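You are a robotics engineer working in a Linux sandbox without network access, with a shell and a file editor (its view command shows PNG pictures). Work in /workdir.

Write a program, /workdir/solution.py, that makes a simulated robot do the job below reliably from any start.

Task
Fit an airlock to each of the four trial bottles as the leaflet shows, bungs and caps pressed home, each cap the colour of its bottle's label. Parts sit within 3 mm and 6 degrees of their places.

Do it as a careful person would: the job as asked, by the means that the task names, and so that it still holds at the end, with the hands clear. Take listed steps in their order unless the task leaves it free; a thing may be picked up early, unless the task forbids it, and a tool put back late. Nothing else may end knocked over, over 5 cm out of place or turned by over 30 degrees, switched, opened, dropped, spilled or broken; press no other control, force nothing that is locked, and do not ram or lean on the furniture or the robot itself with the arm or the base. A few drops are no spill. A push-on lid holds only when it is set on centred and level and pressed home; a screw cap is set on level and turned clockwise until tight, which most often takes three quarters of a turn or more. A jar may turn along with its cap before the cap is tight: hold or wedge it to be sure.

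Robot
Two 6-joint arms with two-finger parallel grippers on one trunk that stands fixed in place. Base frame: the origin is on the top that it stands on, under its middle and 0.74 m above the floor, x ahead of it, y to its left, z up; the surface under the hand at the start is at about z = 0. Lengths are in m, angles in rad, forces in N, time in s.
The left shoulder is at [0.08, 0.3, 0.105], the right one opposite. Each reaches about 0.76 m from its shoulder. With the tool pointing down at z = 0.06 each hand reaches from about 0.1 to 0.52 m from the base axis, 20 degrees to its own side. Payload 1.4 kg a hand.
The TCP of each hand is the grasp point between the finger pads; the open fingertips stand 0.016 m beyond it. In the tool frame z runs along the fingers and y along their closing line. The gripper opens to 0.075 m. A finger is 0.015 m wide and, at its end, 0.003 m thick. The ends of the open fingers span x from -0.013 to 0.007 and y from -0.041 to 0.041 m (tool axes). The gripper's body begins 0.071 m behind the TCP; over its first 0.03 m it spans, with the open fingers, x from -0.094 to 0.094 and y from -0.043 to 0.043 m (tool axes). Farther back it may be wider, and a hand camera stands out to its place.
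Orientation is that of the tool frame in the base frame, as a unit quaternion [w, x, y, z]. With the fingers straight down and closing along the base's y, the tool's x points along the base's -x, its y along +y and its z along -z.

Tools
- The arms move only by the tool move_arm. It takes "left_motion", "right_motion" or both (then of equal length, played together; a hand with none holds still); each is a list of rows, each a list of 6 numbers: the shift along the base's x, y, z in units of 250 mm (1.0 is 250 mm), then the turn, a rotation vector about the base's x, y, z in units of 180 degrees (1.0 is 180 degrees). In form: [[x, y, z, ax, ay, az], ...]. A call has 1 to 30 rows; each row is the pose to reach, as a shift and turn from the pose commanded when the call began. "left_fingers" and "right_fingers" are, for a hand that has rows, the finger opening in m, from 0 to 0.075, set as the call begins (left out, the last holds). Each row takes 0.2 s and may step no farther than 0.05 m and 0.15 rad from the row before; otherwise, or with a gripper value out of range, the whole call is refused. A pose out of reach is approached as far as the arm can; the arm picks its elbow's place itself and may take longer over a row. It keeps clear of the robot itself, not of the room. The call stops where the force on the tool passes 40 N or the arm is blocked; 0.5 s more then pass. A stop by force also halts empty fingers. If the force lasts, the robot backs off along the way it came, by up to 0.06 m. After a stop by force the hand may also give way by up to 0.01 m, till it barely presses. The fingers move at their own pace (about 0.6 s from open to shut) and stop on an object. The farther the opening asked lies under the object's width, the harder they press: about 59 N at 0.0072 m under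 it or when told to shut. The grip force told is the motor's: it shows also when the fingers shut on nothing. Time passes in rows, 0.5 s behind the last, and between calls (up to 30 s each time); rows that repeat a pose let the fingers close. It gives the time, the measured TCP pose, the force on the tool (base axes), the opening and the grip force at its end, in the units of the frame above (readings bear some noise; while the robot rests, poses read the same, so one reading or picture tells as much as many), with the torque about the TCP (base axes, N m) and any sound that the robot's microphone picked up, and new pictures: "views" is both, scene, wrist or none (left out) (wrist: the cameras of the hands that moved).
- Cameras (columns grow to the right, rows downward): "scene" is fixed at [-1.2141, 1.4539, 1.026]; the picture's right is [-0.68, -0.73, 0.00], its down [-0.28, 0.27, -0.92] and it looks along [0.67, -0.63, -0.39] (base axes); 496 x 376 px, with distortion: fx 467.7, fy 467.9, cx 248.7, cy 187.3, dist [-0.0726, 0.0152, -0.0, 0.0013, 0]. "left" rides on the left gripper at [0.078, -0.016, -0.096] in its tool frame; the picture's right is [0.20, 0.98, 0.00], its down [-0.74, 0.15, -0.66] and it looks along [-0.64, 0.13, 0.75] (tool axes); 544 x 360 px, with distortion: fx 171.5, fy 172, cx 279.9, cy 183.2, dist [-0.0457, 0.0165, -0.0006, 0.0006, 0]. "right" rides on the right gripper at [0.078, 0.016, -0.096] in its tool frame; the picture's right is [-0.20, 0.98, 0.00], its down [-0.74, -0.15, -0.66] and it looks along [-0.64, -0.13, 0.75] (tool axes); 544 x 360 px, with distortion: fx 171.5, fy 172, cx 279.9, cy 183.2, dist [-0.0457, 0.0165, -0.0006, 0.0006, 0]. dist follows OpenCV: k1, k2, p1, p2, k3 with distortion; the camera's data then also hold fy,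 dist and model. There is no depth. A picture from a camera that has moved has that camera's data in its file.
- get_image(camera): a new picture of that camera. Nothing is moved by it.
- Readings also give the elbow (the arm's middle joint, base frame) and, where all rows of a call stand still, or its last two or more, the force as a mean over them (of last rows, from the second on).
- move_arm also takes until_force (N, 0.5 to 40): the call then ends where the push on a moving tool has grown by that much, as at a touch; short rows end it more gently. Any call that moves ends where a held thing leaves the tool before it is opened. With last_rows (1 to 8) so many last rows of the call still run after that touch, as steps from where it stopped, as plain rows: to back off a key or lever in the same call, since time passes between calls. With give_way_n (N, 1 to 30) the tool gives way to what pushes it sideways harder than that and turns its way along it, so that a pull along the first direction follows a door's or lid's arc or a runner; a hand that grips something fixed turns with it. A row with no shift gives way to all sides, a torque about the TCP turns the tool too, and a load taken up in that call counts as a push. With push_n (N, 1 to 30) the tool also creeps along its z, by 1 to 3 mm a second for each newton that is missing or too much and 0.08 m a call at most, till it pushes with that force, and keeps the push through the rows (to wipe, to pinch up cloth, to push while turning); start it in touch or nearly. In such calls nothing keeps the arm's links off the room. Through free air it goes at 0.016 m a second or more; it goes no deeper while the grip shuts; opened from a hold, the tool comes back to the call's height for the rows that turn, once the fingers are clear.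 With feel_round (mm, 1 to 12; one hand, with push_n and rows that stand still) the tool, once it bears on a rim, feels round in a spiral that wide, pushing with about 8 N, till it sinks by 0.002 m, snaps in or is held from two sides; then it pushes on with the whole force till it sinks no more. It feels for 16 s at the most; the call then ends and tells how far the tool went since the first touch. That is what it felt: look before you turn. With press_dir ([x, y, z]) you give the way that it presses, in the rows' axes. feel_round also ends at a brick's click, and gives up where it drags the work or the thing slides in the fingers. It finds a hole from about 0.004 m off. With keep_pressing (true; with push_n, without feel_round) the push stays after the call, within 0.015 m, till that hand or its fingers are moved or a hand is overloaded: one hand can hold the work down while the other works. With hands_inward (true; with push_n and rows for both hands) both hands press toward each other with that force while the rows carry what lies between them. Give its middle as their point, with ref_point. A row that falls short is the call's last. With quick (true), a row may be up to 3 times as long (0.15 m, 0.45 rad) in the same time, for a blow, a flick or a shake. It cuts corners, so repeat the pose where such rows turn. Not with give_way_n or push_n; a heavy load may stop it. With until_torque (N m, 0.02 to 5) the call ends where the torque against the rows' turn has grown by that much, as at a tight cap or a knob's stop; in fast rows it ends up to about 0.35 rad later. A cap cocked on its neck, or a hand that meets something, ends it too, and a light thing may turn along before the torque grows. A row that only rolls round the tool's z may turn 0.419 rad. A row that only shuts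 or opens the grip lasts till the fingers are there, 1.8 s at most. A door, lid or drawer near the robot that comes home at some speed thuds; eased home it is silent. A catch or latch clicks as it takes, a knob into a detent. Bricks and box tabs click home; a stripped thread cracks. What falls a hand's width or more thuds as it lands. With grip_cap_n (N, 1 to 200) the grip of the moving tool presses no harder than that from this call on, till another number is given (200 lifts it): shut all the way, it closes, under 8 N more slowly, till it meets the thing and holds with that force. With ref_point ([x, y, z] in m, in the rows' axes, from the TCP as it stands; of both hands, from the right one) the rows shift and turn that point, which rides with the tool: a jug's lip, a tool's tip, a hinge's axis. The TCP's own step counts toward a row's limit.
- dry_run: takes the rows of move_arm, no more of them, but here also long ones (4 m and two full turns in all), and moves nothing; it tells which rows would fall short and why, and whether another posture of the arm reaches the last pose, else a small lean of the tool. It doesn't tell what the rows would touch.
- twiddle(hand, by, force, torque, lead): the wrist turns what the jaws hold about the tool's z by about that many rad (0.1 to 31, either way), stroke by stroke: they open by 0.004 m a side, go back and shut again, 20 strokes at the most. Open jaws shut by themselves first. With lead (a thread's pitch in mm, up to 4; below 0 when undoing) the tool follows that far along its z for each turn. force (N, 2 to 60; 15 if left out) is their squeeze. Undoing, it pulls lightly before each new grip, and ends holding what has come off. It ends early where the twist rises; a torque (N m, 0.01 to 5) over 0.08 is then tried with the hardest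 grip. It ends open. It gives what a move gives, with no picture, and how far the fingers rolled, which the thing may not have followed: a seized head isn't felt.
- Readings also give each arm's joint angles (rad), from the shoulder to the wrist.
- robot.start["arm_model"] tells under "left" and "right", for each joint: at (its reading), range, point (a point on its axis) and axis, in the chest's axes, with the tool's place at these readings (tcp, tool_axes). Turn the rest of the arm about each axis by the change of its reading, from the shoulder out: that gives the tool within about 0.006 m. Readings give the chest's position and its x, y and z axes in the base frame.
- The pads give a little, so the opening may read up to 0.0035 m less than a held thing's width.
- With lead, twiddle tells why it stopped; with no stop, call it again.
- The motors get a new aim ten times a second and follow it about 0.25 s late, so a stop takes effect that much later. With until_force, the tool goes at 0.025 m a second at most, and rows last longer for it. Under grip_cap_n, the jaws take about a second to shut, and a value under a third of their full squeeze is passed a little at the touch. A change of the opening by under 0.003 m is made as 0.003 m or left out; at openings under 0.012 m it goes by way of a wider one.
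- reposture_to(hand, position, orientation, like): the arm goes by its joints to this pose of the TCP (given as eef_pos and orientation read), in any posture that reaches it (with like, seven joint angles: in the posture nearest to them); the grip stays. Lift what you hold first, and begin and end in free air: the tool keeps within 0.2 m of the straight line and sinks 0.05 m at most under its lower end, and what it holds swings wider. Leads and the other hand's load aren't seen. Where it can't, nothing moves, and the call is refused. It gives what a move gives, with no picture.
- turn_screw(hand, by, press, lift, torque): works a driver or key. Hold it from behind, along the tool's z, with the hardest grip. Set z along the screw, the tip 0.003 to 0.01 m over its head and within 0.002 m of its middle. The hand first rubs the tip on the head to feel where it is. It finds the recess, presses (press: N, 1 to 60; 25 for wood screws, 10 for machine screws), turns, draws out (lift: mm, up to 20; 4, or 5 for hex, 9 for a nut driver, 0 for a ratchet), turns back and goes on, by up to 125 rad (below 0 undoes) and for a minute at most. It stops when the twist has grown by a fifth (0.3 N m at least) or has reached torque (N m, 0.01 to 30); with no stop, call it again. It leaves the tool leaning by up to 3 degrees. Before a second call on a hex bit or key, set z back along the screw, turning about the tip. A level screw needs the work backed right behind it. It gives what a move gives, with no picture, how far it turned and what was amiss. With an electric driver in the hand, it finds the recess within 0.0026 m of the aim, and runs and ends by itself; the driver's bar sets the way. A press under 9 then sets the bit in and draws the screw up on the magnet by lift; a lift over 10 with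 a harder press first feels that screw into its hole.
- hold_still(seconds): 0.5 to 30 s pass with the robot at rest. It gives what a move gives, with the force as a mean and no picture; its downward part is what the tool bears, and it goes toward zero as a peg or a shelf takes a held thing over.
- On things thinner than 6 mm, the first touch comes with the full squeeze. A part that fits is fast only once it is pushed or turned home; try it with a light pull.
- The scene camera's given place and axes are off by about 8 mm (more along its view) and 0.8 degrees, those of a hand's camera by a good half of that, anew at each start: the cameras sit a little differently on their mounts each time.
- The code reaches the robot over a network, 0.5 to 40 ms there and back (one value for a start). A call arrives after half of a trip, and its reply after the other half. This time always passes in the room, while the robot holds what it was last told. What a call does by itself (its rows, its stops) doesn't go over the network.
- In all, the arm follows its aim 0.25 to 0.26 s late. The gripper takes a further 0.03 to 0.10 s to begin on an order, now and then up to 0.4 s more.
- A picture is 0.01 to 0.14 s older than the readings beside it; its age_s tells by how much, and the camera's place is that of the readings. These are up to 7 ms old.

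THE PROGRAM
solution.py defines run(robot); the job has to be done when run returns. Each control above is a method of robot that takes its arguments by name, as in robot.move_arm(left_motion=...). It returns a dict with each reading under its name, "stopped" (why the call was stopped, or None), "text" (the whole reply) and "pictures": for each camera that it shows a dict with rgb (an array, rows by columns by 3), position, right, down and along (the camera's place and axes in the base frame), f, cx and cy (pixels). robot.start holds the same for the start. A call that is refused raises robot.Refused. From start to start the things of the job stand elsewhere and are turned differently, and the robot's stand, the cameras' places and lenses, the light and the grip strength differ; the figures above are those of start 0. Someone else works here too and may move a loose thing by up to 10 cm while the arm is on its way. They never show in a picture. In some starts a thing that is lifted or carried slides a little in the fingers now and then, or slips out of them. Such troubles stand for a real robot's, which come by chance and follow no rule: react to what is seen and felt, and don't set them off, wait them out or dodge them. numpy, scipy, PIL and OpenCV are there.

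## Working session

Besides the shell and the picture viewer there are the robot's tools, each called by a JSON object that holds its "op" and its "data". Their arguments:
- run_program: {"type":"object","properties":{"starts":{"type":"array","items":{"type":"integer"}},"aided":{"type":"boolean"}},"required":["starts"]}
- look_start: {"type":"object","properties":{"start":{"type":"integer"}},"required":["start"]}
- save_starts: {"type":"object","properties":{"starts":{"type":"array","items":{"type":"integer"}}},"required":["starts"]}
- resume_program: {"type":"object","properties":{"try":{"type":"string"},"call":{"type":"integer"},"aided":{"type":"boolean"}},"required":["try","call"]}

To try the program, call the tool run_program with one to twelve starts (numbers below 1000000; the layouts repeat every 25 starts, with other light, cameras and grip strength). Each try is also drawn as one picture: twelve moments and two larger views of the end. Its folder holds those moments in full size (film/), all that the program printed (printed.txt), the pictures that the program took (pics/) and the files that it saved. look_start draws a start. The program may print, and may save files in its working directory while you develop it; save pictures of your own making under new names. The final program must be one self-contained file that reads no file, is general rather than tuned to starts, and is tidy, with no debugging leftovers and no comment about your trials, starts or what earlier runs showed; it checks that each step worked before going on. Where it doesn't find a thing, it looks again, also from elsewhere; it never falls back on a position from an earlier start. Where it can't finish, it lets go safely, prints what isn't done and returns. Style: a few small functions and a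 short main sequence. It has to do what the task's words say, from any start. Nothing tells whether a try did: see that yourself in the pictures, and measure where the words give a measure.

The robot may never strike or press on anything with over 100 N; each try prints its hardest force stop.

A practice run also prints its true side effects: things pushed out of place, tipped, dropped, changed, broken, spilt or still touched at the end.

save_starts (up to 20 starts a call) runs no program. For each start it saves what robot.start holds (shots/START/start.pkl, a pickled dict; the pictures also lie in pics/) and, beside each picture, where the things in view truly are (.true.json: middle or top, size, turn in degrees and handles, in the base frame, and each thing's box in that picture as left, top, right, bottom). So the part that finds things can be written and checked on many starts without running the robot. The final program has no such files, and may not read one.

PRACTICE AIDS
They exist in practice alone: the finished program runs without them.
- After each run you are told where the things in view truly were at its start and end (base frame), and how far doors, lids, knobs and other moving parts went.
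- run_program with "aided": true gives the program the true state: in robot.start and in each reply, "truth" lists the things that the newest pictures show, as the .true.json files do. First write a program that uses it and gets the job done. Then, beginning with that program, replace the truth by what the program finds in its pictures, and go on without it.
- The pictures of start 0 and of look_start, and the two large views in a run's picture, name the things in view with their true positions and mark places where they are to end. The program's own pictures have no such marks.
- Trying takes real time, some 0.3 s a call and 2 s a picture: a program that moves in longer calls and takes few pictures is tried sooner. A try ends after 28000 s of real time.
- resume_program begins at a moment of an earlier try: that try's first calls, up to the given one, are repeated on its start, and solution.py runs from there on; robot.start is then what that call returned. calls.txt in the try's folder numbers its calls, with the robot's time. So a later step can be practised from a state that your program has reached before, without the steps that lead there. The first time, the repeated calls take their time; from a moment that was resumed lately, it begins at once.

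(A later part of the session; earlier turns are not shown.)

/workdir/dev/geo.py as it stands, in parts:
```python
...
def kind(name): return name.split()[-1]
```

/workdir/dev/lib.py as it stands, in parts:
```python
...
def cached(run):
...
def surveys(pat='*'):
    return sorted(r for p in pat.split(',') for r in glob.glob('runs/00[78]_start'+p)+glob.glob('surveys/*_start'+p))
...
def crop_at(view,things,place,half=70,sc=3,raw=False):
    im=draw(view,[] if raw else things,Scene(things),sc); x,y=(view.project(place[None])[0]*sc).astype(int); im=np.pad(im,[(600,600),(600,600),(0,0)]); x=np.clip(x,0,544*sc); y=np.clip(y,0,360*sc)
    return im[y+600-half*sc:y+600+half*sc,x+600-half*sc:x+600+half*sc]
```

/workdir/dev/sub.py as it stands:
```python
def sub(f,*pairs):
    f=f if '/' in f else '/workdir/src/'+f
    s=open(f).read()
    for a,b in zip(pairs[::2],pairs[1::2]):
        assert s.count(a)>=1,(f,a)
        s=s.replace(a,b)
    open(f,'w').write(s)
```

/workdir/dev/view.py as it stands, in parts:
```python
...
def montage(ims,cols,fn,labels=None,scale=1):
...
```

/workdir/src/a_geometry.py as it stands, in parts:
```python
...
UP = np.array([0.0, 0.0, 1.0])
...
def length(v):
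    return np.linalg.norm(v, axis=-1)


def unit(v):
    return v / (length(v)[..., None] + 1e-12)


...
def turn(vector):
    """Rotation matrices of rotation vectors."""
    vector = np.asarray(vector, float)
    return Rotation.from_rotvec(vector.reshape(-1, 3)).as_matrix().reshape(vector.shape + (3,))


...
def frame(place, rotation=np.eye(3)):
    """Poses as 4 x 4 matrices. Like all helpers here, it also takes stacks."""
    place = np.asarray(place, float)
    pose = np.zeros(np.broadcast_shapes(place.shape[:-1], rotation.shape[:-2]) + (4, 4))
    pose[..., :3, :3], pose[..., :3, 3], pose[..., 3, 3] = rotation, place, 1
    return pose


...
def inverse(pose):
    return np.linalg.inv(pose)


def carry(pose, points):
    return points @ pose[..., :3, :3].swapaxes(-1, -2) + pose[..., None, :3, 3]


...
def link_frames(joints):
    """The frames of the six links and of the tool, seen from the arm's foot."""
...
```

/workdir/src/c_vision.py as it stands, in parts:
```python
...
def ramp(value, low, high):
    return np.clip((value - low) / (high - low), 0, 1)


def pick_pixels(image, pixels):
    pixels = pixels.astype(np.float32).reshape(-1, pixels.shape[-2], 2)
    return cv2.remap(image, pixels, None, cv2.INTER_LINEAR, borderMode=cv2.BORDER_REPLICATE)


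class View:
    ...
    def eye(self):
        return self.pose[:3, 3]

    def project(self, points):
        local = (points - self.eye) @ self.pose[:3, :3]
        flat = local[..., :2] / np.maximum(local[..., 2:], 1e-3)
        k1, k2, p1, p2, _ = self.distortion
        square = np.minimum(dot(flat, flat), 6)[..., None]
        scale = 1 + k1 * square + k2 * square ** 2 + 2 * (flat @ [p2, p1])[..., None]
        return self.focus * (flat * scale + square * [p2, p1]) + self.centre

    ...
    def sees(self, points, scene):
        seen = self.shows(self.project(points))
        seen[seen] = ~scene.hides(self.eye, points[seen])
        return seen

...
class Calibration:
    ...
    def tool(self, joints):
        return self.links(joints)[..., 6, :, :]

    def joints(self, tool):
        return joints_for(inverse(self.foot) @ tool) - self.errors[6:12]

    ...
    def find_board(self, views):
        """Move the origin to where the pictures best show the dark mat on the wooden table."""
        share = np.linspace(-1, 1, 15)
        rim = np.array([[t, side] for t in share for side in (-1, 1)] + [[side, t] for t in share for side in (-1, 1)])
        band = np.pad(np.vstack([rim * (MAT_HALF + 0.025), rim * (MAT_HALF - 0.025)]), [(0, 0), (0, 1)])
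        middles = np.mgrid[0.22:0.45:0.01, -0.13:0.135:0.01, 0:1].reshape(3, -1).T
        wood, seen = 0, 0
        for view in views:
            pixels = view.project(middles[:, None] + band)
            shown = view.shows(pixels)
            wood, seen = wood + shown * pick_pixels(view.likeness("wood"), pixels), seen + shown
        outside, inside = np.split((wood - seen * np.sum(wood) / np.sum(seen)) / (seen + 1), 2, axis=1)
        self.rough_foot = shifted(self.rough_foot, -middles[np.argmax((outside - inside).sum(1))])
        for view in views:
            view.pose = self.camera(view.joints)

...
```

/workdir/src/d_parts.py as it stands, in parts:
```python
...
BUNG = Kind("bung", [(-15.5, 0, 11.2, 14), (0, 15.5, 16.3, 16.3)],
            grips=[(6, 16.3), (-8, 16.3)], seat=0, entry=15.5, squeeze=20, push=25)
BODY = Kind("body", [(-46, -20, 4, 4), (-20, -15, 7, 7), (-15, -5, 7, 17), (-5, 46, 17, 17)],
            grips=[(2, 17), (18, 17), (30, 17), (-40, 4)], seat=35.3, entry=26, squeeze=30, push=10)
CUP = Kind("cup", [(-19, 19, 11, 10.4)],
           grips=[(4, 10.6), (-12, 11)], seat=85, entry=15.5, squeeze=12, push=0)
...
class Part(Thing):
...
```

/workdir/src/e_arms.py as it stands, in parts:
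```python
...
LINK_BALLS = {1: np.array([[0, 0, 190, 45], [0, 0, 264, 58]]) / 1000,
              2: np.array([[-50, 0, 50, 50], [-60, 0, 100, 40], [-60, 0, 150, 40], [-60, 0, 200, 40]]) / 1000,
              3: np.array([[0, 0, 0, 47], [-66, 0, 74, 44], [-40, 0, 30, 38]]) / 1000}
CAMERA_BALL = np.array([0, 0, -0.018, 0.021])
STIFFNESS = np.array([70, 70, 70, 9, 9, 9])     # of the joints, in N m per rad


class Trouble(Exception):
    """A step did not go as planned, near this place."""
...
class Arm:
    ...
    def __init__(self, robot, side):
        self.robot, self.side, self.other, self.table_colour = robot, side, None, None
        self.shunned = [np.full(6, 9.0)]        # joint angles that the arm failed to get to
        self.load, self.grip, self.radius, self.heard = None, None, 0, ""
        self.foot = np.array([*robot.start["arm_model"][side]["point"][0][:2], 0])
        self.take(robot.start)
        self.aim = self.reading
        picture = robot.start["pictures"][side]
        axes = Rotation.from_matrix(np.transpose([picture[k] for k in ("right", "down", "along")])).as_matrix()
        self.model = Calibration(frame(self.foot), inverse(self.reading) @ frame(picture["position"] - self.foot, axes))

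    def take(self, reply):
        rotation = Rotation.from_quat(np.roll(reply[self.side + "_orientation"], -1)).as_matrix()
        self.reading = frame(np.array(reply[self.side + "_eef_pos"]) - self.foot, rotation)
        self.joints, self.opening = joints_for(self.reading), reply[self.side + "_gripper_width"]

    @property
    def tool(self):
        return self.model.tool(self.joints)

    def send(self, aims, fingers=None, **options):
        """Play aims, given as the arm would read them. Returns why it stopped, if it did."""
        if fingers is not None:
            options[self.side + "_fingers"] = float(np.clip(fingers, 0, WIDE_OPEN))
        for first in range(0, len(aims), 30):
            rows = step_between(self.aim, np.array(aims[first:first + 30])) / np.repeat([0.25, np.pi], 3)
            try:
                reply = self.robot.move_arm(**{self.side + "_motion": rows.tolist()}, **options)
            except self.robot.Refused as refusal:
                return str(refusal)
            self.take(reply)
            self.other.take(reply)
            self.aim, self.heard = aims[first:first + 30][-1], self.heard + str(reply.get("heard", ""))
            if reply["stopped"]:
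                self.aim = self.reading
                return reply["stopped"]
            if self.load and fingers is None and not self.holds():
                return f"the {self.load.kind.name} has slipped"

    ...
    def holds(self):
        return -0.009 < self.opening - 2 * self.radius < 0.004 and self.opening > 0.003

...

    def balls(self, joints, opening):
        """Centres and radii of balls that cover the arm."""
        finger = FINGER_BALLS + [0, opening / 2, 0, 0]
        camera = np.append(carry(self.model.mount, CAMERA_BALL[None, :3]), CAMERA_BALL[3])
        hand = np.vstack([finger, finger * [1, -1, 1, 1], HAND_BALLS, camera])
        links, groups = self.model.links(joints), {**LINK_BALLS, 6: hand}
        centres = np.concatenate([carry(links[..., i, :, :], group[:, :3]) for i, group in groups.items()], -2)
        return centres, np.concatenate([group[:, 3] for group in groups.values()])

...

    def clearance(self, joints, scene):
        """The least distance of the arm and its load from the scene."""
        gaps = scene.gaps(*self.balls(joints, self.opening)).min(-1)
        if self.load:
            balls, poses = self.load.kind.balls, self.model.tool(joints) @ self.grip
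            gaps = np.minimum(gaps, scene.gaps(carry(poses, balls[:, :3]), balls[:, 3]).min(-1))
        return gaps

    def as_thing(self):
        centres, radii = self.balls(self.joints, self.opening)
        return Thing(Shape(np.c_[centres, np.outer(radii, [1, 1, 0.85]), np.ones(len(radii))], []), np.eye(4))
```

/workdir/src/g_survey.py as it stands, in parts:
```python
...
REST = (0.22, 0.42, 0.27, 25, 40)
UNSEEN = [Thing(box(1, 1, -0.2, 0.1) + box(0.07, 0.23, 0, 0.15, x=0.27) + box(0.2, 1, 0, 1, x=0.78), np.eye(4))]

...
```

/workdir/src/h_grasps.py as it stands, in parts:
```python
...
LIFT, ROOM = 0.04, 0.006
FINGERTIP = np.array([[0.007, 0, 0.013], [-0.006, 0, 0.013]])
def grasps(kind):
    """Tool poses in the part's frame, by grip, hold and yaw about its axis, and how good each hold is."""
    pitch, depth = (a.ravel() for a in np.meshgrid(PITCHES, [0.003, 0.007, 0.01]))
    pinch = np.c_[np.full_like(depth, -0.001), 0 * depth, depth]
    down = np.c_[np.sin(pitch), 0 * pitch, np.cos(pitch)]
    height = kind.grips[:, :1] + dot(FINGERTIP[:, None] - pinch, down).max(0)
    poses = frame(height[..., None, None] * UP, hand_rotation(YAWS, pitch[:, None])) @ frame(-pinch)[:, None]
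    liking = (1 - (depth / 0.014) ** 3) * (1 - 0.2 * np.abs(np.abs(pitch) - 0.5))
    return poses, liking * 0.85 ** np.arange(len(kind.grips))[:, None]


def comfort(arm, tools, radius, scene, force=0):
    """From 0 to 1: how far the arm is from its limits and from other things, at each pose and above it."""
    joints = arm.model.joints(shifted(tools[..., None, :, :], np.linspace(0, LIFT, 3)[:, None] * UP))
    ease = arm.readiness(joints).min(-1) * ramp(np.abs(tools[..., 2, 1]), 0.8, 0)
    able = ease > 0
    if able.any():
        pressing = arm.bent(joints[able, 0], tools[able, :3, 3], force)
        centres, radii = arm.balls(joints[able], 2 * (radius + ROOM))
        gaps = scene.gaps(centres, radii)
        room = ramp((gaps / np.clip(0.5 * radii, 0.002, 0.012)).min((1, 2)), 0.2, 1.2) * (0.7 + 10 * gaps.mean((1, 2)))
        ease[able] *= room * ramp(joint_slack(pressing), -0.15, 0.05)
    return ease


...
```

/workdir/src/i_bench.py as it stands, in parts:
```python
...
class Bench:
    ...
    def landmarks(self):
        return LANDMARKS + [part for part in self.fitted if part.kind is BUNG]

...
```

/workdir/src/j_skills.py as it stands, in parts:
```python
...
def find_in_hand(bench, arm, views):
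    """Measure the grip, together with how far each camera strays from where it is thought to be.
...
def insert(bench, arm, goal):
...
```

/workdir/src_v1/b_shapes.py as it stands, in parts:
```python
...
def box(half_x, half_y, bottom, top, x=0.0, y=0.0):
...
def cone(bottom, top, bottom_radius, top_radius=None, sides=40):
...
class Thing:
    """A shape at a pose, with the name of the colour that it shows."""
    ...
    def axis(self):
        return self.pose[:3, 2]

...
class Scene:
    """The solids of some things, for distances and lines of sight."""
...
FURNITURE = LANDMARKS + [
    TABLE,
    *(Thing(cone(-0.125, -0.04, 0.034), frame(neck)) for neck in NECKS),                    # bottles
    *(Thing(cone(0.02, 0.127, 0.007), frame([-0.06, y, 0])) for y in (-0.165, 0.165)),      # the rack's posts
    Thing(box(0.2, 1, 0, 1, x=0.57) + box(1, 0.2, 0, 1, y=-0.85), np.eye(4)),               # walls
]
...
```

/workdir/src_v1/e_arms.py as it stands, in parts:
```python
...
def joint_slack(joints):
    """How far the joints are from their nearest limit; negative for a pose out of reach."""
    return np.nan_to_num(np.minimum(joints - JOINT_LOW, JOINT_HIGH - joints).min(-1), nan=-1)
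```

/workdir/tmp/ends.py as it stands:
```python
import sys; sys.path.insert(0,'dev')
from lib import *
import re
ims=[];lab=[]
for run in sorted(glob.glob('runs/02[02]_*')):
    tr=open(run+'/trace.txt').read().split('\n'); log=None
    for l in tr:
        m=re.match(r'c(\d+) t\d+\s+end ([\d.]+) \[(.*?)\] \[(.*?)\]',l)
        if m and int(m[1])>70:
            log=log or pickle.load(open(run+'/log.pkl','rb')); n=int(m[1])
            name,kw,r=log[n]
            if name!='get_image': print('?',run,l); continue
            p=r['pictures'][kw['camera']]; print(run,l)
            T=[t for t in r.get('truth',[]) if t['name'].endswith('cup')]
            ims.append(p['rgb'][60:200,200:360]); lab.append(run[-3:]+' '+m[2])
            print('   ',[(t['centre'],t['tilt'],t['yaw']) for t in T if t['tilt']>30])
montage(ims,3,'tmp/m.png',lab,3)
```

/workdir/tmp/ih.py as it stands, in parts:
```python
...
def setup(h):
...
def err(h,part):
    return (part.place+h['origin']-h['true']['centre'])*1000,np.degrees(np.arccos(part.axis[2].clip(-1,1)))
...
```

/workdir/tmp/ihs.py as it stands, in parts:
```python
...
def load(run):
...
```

```bash
cd /workdir && time python3 tmp/ihs.py '022*10?,022*11?,022*12[1-4]' '' 'Bench.landmarks=lambda s:LANDMARKS+[p for p in s.fitted if p.kind in (BUNG,BODY)]' 2>&1 | cut -c1-220
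```

```text
  bung 49 mean [0.2 0.3 0.7] rms xy 1.11 z 1.03 tilt 2.33 114/164:3.6 117/186:3.3
  body 50 mean [-0.3 -0.1  0.8] rms xy 1.26 z 1.24 tilt 0.87 106/234:2.3 122/307:3.5
  cup 45 mean [-0.5 -0.3  0.2] rms xy 1.26 z 0.68 tilt 37.71 114/489:2.3 118/478:2.4 122/420:2.2
  cap 53 mean [-0.  -0.2 -0.1] rms xy 1.01 z 0.50 tilt 1.48 114/539:2.4
Bench.landmarks=lambda s:LANDMARKS+[p for p in s.fitted if p.kind in (BUNG,BODY)]
  bung 49 mean [0.2 0.3 0.7] rms xy 1.11 z 1.03 tilt 2.33 114/164:3.6 117/186:3.3
  body 50 mean [-0.3  0.1  0.5] rms xy 1.25 z 0.93 tilt 0.89 117/279:2.5 122/307:3.4
  cup 45 mean [-0.3 -0.2  0.5] rms xy 0.95 z 0.65 tilt 37.66 122/420:2.2
  cap 53 mean [-0.  -0.2  0.1] rms xy 0.88 z 0.45 tilt 1.53
real	1m4.675s
user	1m59.609s
sys	0m2.475s
```

```bash
cd /workdir && cat > tmp/cv.py <<'E'
import sys; sys.path.insert(0,'tmp')
from ihs import *
ims=[];lab=[]
for run in sys.argv[1].split(','):
    H=[h for h in load('022_start'+run) if h['kind']==sys.argv[2]][:int(sys.argv[3])]
    for h in H:
        b,arm,V=setup(h); find_in_hand(b,arm,V); e,_=err(h,arm.load)
        for v in V:
            ims.append(crop_at(v,[arm.load]+b.fitted,arm.load.place-.025*UP,60,3,raw=len(sys.argv)>4)); lab.append(f'{run} {e.round(1)}')
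montage(ims,4,'tmp/m.png',lab,1)
E
python3 tmp/cv.py 105,114,117 cup 2
```

```text
(no output)
```

View /workdir/tmp/m.png

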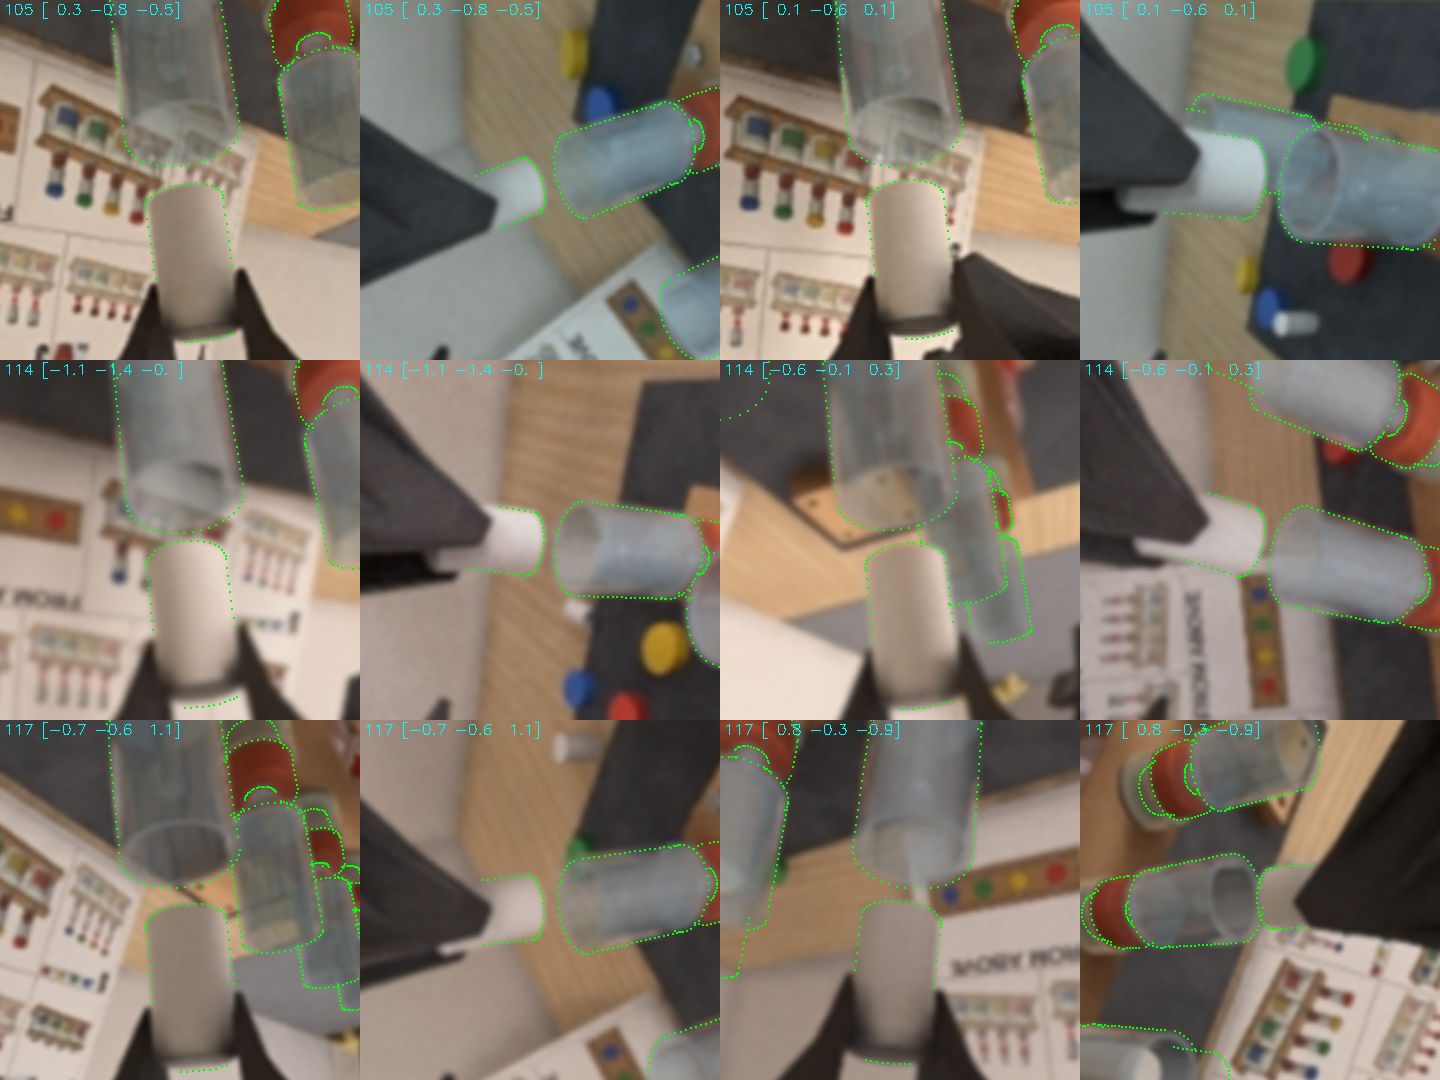

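```bash
cd /workdir && cat tmp/oor.py; python3 tmp/oor.py '022*' | cut -c1-230 | head -24; ls tmp | tr '\n' ' '
```

```text
import sys,pickle,glob,re,numpy as np
for run in sorted(glob.glob('runs/'+sys.argv[1])):
    log=pickle.load(open(run+'/log.pkl','rb')); tr=[(int(m[1]),m[2]) for m in re.finditer(r'^c(\d+) t\d+ +(\w+)',open(run+'/trace.txt').read(),re.M)]; out=[]
    for n,(name,kw,r) in enumerate(log):
        k=[k for k in r if 'out of reach' in k]
        if k or r.get('stopped'):
            rows=len(kw.get('left_motion') or kw.get('right_motion')); nxt=next((w for c,w in tr if c>=n),'')
            t=r[k[0]] if k else r['stopped']; t=re.sub(r'\(1 is at the shoulder\)|the arm would |row \d+: |short by |the force on the tool passed its limit at','',str(t))
            out.append(f'   c{n}/{rows} {nxt}: {t[:75]}')
    if out: print(run[-3:]); print('\n'.join(out[:9]))
106
   c279/7 TROUBLE: row 6 (meet the robot's body; 0.004 m and 0.035 rad)
   c280/7 TROUBLE: row 2 (meet the robot's body; 0.005 m and 0.105 rad)
114
   c133/6 TROUBLE: row 4 (meet the robot's body; 0.003 m and 0.017 rad)
   c134/5 TROUBLE: row 1 (meet the robot's body; 0.007 m and 0.035 rad)
   c135/5 TROUBLE: row 1 (meet the robot's body; 0.004 m and 0.017 rad)
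   c136/5 TROUBLE: row 1 (meet the robot's body; 0.004 m and 0.017 rad)
   c137/5 TROUBLE: row 1 (meet the robot's body; 0.004 m and 0.017 rad)
   c138/5 TROUBLE: row 1 (meet the robot's body; 0.004 m and 0.017 rad)
   c142/9 TROUBLE: row 6 (joint 4 at its end ; 0.011 m and 0.07 rad)
   c175/5 press: stopped in row 5 (left hand):  43 N (the readings are from after the stop);
   c426/6 grab: row 5 (meet the robot's body; 0.006 m and 0.0 rad)
118
   c282/6 TROUBLE: stopped in row 4 (left hand):  40 N (the readings are from after the stop);
   c359/6 TROUBLE: stopped in row 6 (left hand): the held thing left the tool; the commanded p
119
   c157/6 press: stopped in row 6 (left hand): the arm was blocked (hand on something outsid
   c169/6 press: stopped in row 6 (left hand): the arm was blocked (hand on something outsid
   c184/6 press: stopped in row 6 (left hand): the arm was blocked (hand on something outsid
120
   c349/19 TROUBLE: row 16 (meet the robot's body; 0.011 m and 0.052 rad)
   c350/7 TROUBLE: row 2 (meet the robot's body; 0.009 m and 0.122 rad)
121
a.png ba.py bodycol.npy bodycol.py cal.py calls.py col.py col2.pkl col2.py crop.py cups.py cv.py det.py dry.pkl dry.py dry2.py ends.py err.py fin.py fr.py fr2.py hand.py hv.py ih.py ihs.py kp.py lab.py leaf.py leaf2.py lk.py m.png mont.py near.py neck.py o.txt occ.npy odd.py oor.py ov.py plan.py prop.py reach.py reach2.py sc.py scenes0.png scenes1.png selfc.pkl selfc.py selfc2.py shape.py short.py show.py survey_opt.py t.py t1.py t2.py t3.py t4.py tips.py tr.py tr2.py w117.py why.py 
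```

```bash
cd /workdir && cat tmp/selfc2.py | head -40; python3 - <<'E'
import pickle
log=pickle.load(open('runs/022_start114/log.pkl','rb'))
r=log[133][2]; print({k:v for k,v in r.items() if 'reach' in k}); print([k for k in r])
print(log[132][2].keys()-r.keys(), r.keys()-log[131][2].keys())
E
```

```text
import sys; sys.path.insert(0,'dev')
from lib import *
np.set_printoptions(precision=0,suppress=True,linewidth=190)
R=pickle.load(open('tmp/selfc.pkl','rb')); rows=[]; seen=set()
for run,n,s,bad,j,c,rad,w in R:
    k=(run,tuple(j.round(1)),bad)
    if k in seen: continue
    seen.add(k); c=c[9:]-[.06,.3 if s=='left' else -.3,0]; rad=rad[9:]; L=link_frames(j)
    up=carry(inverse(L[1]),c); q=up-np.outer(up[:,2].clip(0,.264),UP); d1=length(q)-rad; q0=c-np.outer(c[:,2].clip(0,.1),UP); d0=length(q0)-rad
    rows.append((min(d0.min(),d1.min()),bad,run,n,d0.min(),d0.argmin(),c[d0.argmin()],d1.min(),d1.argmin(),up[d1.argmin()]))
rows.sort(key=lambda r:r[0])
for i,r in enumerate(rows):
    if i<24 or r[1]: print(i,'BAD' if r[1] else '   ',r[2],r[3],'base %.0f'%(r[4]*1000),r[5],r[6]*1000,'upper %.0f'%(r[7]*1000),r[8],r[9]*1000)
{'left hand out of reach, approached as far as the arm can': "row 4 (row 4: the arm would meet the robot's body; short by 0.003 m and 0.017 rad)"}
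['stopped', 'text', 'time', 'left_eef_pos', 'left_orientation', 'left_wrist_force', 'left_torque', 'left_gripper_width', 'left_gripper_force', 'left_joint angles', 'left_elbow', 'left hand out of reach, approached as far as the arm can', 'right_eef_pos', 'right_orientation', 'right_wrist_force', 'right_torque', 'right_gripper_width', 'right_gripper_force', 'right_joint angles', 'right_elbow', "left joints allow a turn about the tool's z of", 'chest position', 'chest axes', 'truth', 'pictures']
{'taken'} {'left hand out of reach, approached as far as the arm can'}
```

```bash
cd /workdir && cp -r src src_v2 && PYTHONPATH=dev python3 - <<'E'
from sub import sub
sub('e_arms.py',
'''STIFFNESS = np.array([70, 70, 70, 9, 9, 9])     # of the joints, in N m per rad
''','''STIFFNESS = np.array([70, 70, 70, 9, 9, 9])     # of the joints, in N m per rad
FOOT = Scene([Thing(cone(0, 0.118, 0.056) + box(0.038, 0.101, 0, 0.06), np.eye(4))])
UPPER_ARM = Scene([Thing(cone(0, 0.264, 0.033), np.eye(4))])
''',
'''            if reply["stopped"]:
                self.aim = self.reading
                return reply["stopped"]
''','''            stopped = reply["stopped"] or next((reply[key] for key in reply if "out of reach" in key), None)
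            if stopped:
                self.aim = self.reading
                return stopped
''',
'''            self.aim = self.reading
            self.shunned += [joints] * (not self.load or self.holds())
            raise Trouble(f"the {self.side} arm was held up ({stopped or 'it fell short'})")

    def move(self, aims, **options):
        stopped = self.send(aims, **options)
        if stopped:
            raise Trouble(f"the {self.side} arm was held up ({stopped})")
''','''            self.aim = self.reading
            raise self.held_up(joints, stopped or "it fell short")

    def move(self, aims):
        stopped = self.send(aims)
        if stopped:
            raise self.held_up(self.joints, stopped)

    def held_up(self, joints, why):
        """The trouble to report. The posture is shunned from now on, unless it is only that the load slipped."""
        self.shunned += [joints] * (not self.load or self.holds())
        return Trouble(f"the {self.side} arm was held up: {why}", self.tool[:3, 3])
''',
'''    def balls(self, joints, opening):
        """Centres and radii of balls that cover the arm."""
''','''    def balls(self, links, opening):
        """Centres and radii of balls that cover the arm, given the frames of its links."""
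''',
'''        links, groups = self.model.links(joints), {**LINK_BALLS, 6: hand}
''','''        groups = {**LINK_BALLS, 6: hand}
''',
'''    def clearance(self, joints, scene):
        """The least distance of the arm and its load from the scene."""
        gaps = scene.gaps(*self.balls(joints, self.opening)).min(-1)
''','''    def own_room(self, joints, opening):
        """How far the wrist and the hand keep from this arm's foot and upper arm, as the robot reckons it."""
        links, first = link_frames(joints), len(LINK_BALLS[1]) + len(LINK_BALLS[2])
        centres, radii = self.balls(links, opening)
        centres, radii = centres[..., first:, :], radii[first:]
        beside_arm = carry(inverse(links[..., 1, :, :]), centres)
        return np.minimum(FOOT.gaps(centres, radii), UPPER_ARM.gaps(beside_arm, radii)).min(-1)

    def clearance(self, joints, scene):
        """The least distance of the arm and its load from the scene and from the arm itself."""
        gaps = scene.gaps(*self.balls(self.model.links(joints), self.opening)).min(-1)
        gaps = np.minimum(gaps, self.own_room(joints, self.opening) + 0.008)
''',
'''centres, radii = self.balls(self.joints, self.opening)''','''centres, radii = self.balls(self.model.links(self.joints), self.opening)''')
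sub('h_grasps.py',
'''        centres, radii = arm.balls(joints[able], 2 * (radius + ROOM))
''','''        centres, radii = arm.balls(arm.model.links(joints[able]), 2 * (radius + ROOM))
''',
'''        ease[able] *= room * ramp(joint_slack(pressing), -0.15, 0.05)
''','''        room *= ramp(arm.own_room(joints[able], 2 * (radius + ROOM)).min(1), 0.002, 0.018)
        ease[able] *= room * ramp(joint_slack(pressing), -0.1, 0.08)
''',
'''    liking = (1 - (depth / 0.014) ** 3) * (1 - 0.2 * np.abs(np.abs(pitch) - 0.5))
    return poses, liking * 0.85 ** np.arange(len(kind.grips))[:, None]
''','''    to_pad_end = (np.where(down > 0, FINGERTIP[0], FINGERTIP[1] - 0.03 * UP) - pinch) / (down + 1e-9)
    contact = kind.half_length - height + np.abs(to_pad_end[:, ::2]).min(1)
    liking = (1 - (depth / 0.014) ** 3) * (1 - 0.2 * np.abs(np.abs(pitch) - 0.5)) * ramp(contact, 0.003, 0.007)
    return poses, liking * 0.85 ** np.arange(len(kind.grips))[:, None]
''')
sub('g_survey.py','''UNSEEN = [Thing(box(1, 1, -0.2, 0.1) + box(0.07, 0.23, 0, 0.15, x=0.27) + box(0.2, 1, 0, 1, x=0.78), np.eye(4))]''',
'''UNSEEN = [Thing(box(1, 1, -0.2, 0.1) + box(0.2, 1, 0, 1, x=0.78), np.eye(4)),                # parts and back wall
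          Thing(box(0.07, 0.25, 0, 0.15) + box(0.07, 0.29, 0, 0.13), frame([0.27, 0, 0]))]    # bottles and rack''')
sub('c_vision.py','-0.13:0.135:0.01','-0.16:0.165:0.01')
sub('i_bench.py','if part.kind is BUNG]','if part.kind in (BUNG, BODY)]')
E
grep -n "arm.balls\|\.balls(" -r src dev/*.py | cut -c1-140; cat tmp/plan.py
```

```text
src/e_arms.py:191:        centres, radii = self.balls(links, opening)
src/e_arms.py:198:        gaps = scene.gaps(*self.balls(self.model.links(joints), self.opening)).min(-1)
src/e_arms.py:206:        centres, radii = self.balls(self.model.links(self.joints), self.opening)
src/h_grasps.py:29:        centres, radii = arm.balls(arm.model.links(joints[able]), 2 * (radius + ROOM))
dev/e21.py:7:            j=RANDOM.uniform([-1.6,-1.2,2,0,-1.4,-2],[1.6,.4,3,1.5,1.4,2]); c,rad=a.balls(j,.03); c=c-a.model.foot[:3,3]
dev/e5.py:16:                    c=Scene([t for t in bench.things(arm) if t is not MAT and t is not FURNITURE[-2]]).gaps(*arm.balls(arm.mode
import os; os.environ['OMP_NUM_THREADS']=os.environ['OPENBLAS_NUM_THREADS']='1'
import sys; sys.path.insert(0,'dev')
from lib import *
from multiprocessing import Pool
def one(run):
    b=offline_bench(run); s=''; t=time.time()
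    for kind in (BUNG,BODY,CUP,CAP):
        s+=' |'
        for i in (3,2,1,0):
            goal=frame(NECKS[i]+kind.seat*UP); col=CAP_COLOURS[i] if kind is CAP else kind.name
            for k in range(4):
                parts=[p for p in b.loose if p.colour==col]
                if not parts: break
                try: m=plan(b,parts,goal)
                except Trouble: s+=f' NONE{(parts[0].place*1000).round()}'; b.loose.remove(parts[0]); break
                pit=np.degrees(np.arctan2(-m.grasp[2,0],-m.grasp[2,2]))
                s+=f' {m.arm.side[0]}{pit:.0f}{'' if m.part.kind is kind else m.part.kind.name}{'s'*int(m.radius<.005)}:{m.merit*100:.0f}'
                if m.merit==0: s+=f'{(m.part.place*1000).round()}'; m.part.pose=goal
                else: m.part.pose=m.goal
                if m.goal is goal or m.merit==0:
                    b.loose.remove(m.part)
                    if kind is not CUP: b.fitted.append(m.part)
                    break
                s+='>'
    return f'{run[-3:]} {time.time()-t:.0f}s'+s
if __name__=='__main__':
    for s in Pool(2).imap(one,surveys(sys.argv[1])): print(s,flush=True)
```

```bash
cd /workdir && PYTHONPATH=dev python3 - <<'E'
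from sub import sub
sub('h_grasps.py','''    to_pad_end = (np.where(down > 0, FINGERTIP[0], FINGERTIP[1] - 0.03 * UP) - pinch) / (down + 1e-9)
    contact = kind.half_length - height + np.abs(to_pad_end[:, ::2]).min(1)
''','',' * ramp(contact, 0.003, 0.007)','')
E
python3 tmp/ends.py | grep -v "^   " | cut -c1-120; cat dev/view.py
```

```text
runs/022_start109 c378 t728   end 0.50 [-189.3 -116.9   10.7] [-1. -0. -0.]
runs/022_start114 c411 t775   end 0.52 [  36.5 -398.7   16.6] [-0.3 -0.9  0.3]
runs/022_start114 c421 t796   end 0.50 [-178.8 -212.6   10.6] [-1.  0. -0.]
runs/022_start121 c332 t632   end 0.18 [  47.6 -407.2   10.7] [-0.  1. -0.]
runs/022_start121 c358 t693   end 0.08 [ 193.7 -387.    10.6] [-1.   0.3 -0. ]
runs/022_start122 c402 t806   end 0.50 [-179.3 -109.1   12.6] [-1.  -0.   0.1]
import sys,pickle,cv2,numpy as np,glob
def pics(run):
    log=pickle.load(open(f'{run}/log.pkl','rb'))
    out=[]
    for i,(n,kw,r) in enumerate(log):
        for c,p in (r.get('pictures') or {}).items(): out.append((i,c,p))
    return log,out
def montage(ims,cols,fn,labels=None,scale=1):
    ims=[cv2.resize(im,None,fx=scale,fy=scale,interpolation=cv2.INTER_CUBIC if scale>1 else cv2.INTER_AREA) if scale!=1 else im.copy() for im in ims]
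    H=max(i.shape[0] for i in ims); W=max(i.shape[1] for i in ims)
    rows=(len(ims)+cols-1)//cols
    M=np.zeros((rows*H,cols*W,3),np.uint8)
    for k,im in enumerate(ims):
        im=np.ascontiguousarray(im)
        if labels: cv2.putText(im,str(labels[k]),(3,14),0,0.5,(0,255,255),1)
        M[k//cols*H:k//cols*H+im.shape[0],k%cols*W:k%cols*W+im.shape[1]]=im
    cv2.imwrite(fn,M[...,::-1])
if __name__=='__main__':
    log,ps=pics(sys.argv[1]); sel=eval('np.r_['+sys.argv[2]+']'); sel=[k for k in sel if k<len(ps)]
    print(len(ps),'pictures')
    montage([ps[k][2]['rgb'] for k in sel],int(sys.argv[3]),'tmp/m.png',[f'{k} c{ps[k][0]} {ps[k][1]}' for k in sel],float(sys.argv[4]) if len(sys.argv)>4 else 1)
```

View /workdir/tmp/m.png

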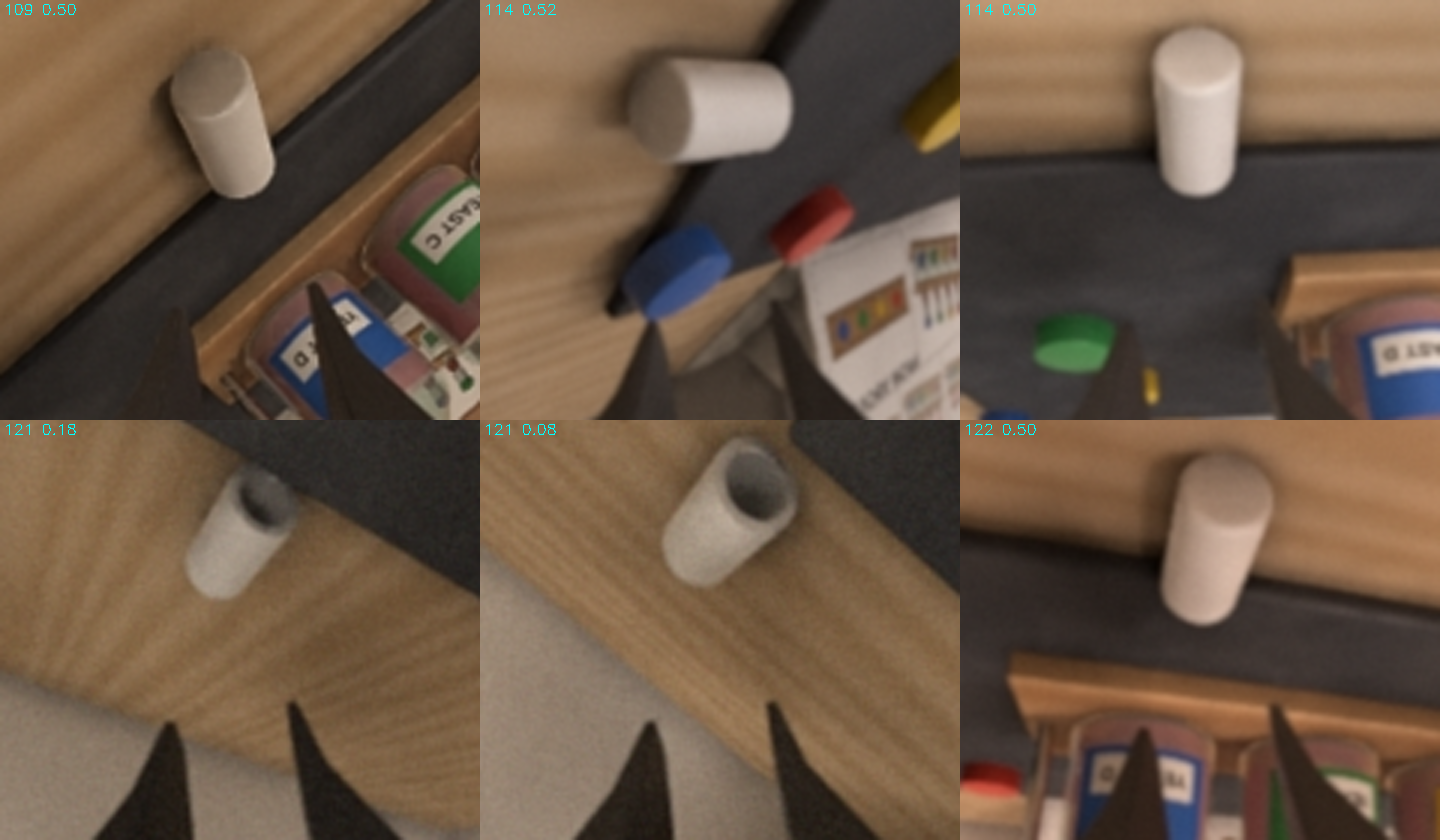

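```bash
cd /workdir && cat tmp/det.py; cat > tmp/bore.py <<'E'
import sys; sys.path.insert(0,'dev')
from lib import *
SP=turn(np.arange(16)[:,None]*np.pi/8*UP)[:,0]
def ratio(view,part,end):
    pts=carry(part.pose,SP[:,None]*np.arange(0,.0125,.001)[:,None]+end*part.kind.half_length*UP)
    b=pick_pixels(view.image,view.project(pts))[...,2]+10
    return np.log(np.percentile(b[:,6:].max(1),25)/np.percentile(b[:,:5],30))
rows=[]
for run in surveys():
    views,P,M,start=cached(run); S=Scene(FURNITURE)
    for k,c,p in pickle.load(open('cache/det'+run[-3:]+'.pkl','rb')):
        if k!='cup': continue
        part=Part(CUP,p,'cup'); t=min([t for t in P if t[0]=='cup'],key=lambda t:length(t[2]-part.place)); s=''
        for end in (1,-1):
            s+=' |'
            for v in views:
                face=part.place+end*.02*part.axis; cs=end*unit(v.eye-face)@part.axis; d=length(v.eye-face)
                if cs>.45 and d<.33 and v.sees(face[None],S)[0]:
                    r=ratio(v,part,end); s+=f' {d*100:.0f}/{cs*10:.0f}:{r*100:.0f}'
                    if abs(part.axis[2])>.7: rows.append((d,cs,r))
        if abs(part.axis[2])<.7 or t[3]>20: print(run[-3:],(part.place*1000).round(),t[3],s)
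R=np.array(rows); print(len(R),np.percentile(R[:,2],[5,50,95,99,100]))
E
python3 tmp/bore.py | cut -c1-170
```

```text
import os; os.environ['OMP_NUM_THREADS']=os.environ['OPENBLAS_NUM_THREADS']='1'
import sys; sys.path.insert(0,'dev')
from lib import *
from multiprocessing import Pool
def one(run):
    cv2.setNumThreads(1); views,P,M,_=cached(run); t=time.time(); fx=FURNITURE+[find_leaflet(views,Scene(FURNITURE))]
    exec(os.environ.get('X',''),globals()); F=find_parts(ALL_PARTS,views,fx,[]); W=list(ALL_PARTS); [W.remove((p.kind,p.colour)) for p in F]; F+=find_parts(W,views,fx,F); s=''; lo={}; used=[]
    for p in F: p.score=match(p,p.pose[None],views,view_weights(views,p.place,Scene(fx)),.0015)[0]
    pickle.dump([(p.kind.name,p.colour,p.pose) for p in F],open('cache/det'+run[-3:]+'.pkl','wb'))
    for k,c,c0,tilt,yaw in P:
        f=[p for p in F if p.colour==c]; p=min(f,key=lambda p:length(p.place-c0)) if f else None
        if p is None or length(p.place-c0)>.02:
            q=Part(globals()[k.upper()],frame(c0),c); sc=refine(q,rough_poses(q.kind,c0),views,Scene(fx))
            s+=f' MISSED {c} {(c0*1000).round()} t{tilt} (local {sc:.2f} e{length(q.place-c0)*1000:.0f});'; continue
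        used.append(p); tl=np.degrees(np.arccos(p.axis[2].clip(-1,1))); e=length(p.place-c0)*1000; lo[k]=min(lo.get(k,9),p.score)
        if e>3.5 or (abs(tl-tilt) if k in('bung','body') or FLIP else min(abs(tl-tilt),abs(180-tl-tilt)))>7: s+=f' {c} {(c0*1000).round()} e{e:.0f} t{tilt}/{tl:.0f};'
    s+=''.join(f' EXTRA {p.colour} {(p.place*1000).round()} {p.score:.2f};' for p in F if p not in used)
    return f'{run[-3:]} {time.time()-t:.0f}s leaf {fx[-1].place[1]*1000:.0f} min '+' '.join(f'{lo.get(k,0):.2f}' for k in('bung','body','cup','cap'))+s
FLIP=len(sys.argv)>2
if __name__=='__main__':
    for s in Pool(2).imap(one,surveys(sys.argv[1])): print(s,flush=True)
101 [ -50. -395.   15.] 89  | |
101 [ 187. -284.   11.] 89  | 30/5:27 32/7:65 |
103 [  62. -403.   11.] 89  | |
102 [ 150. -399.   15.] 89  | 29/5:-32 |
104 [ 183. -261.   11.] 89  | 29/5:27 31/7:52 33/5:4 |
109 [-190. -115.   11.] 89  | |
111 [ -71. -403.   11.] 89  | |
111 [-129. -407.   11.] 89  | |
114 [  43. -399.   12.] 89  | |
114 [-179. -212.   13.] 89  | | 25/5:-8
115 [-183. -117.   11.] 89  | |
118 [ -28. -404.   11.] 89  | |
120 [ 197. -364.   11.] 89  | 30/6:50 33/8:59 |
121 [  47. -406.   11.] 89  | |
121 [ 192. -385.   11.] 89  | 30/5:11 33/6:31 |
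122 [-179. -111.   11.] 89  | |
331 [-0.05 -0.01  0.    0.01  0.02]
```

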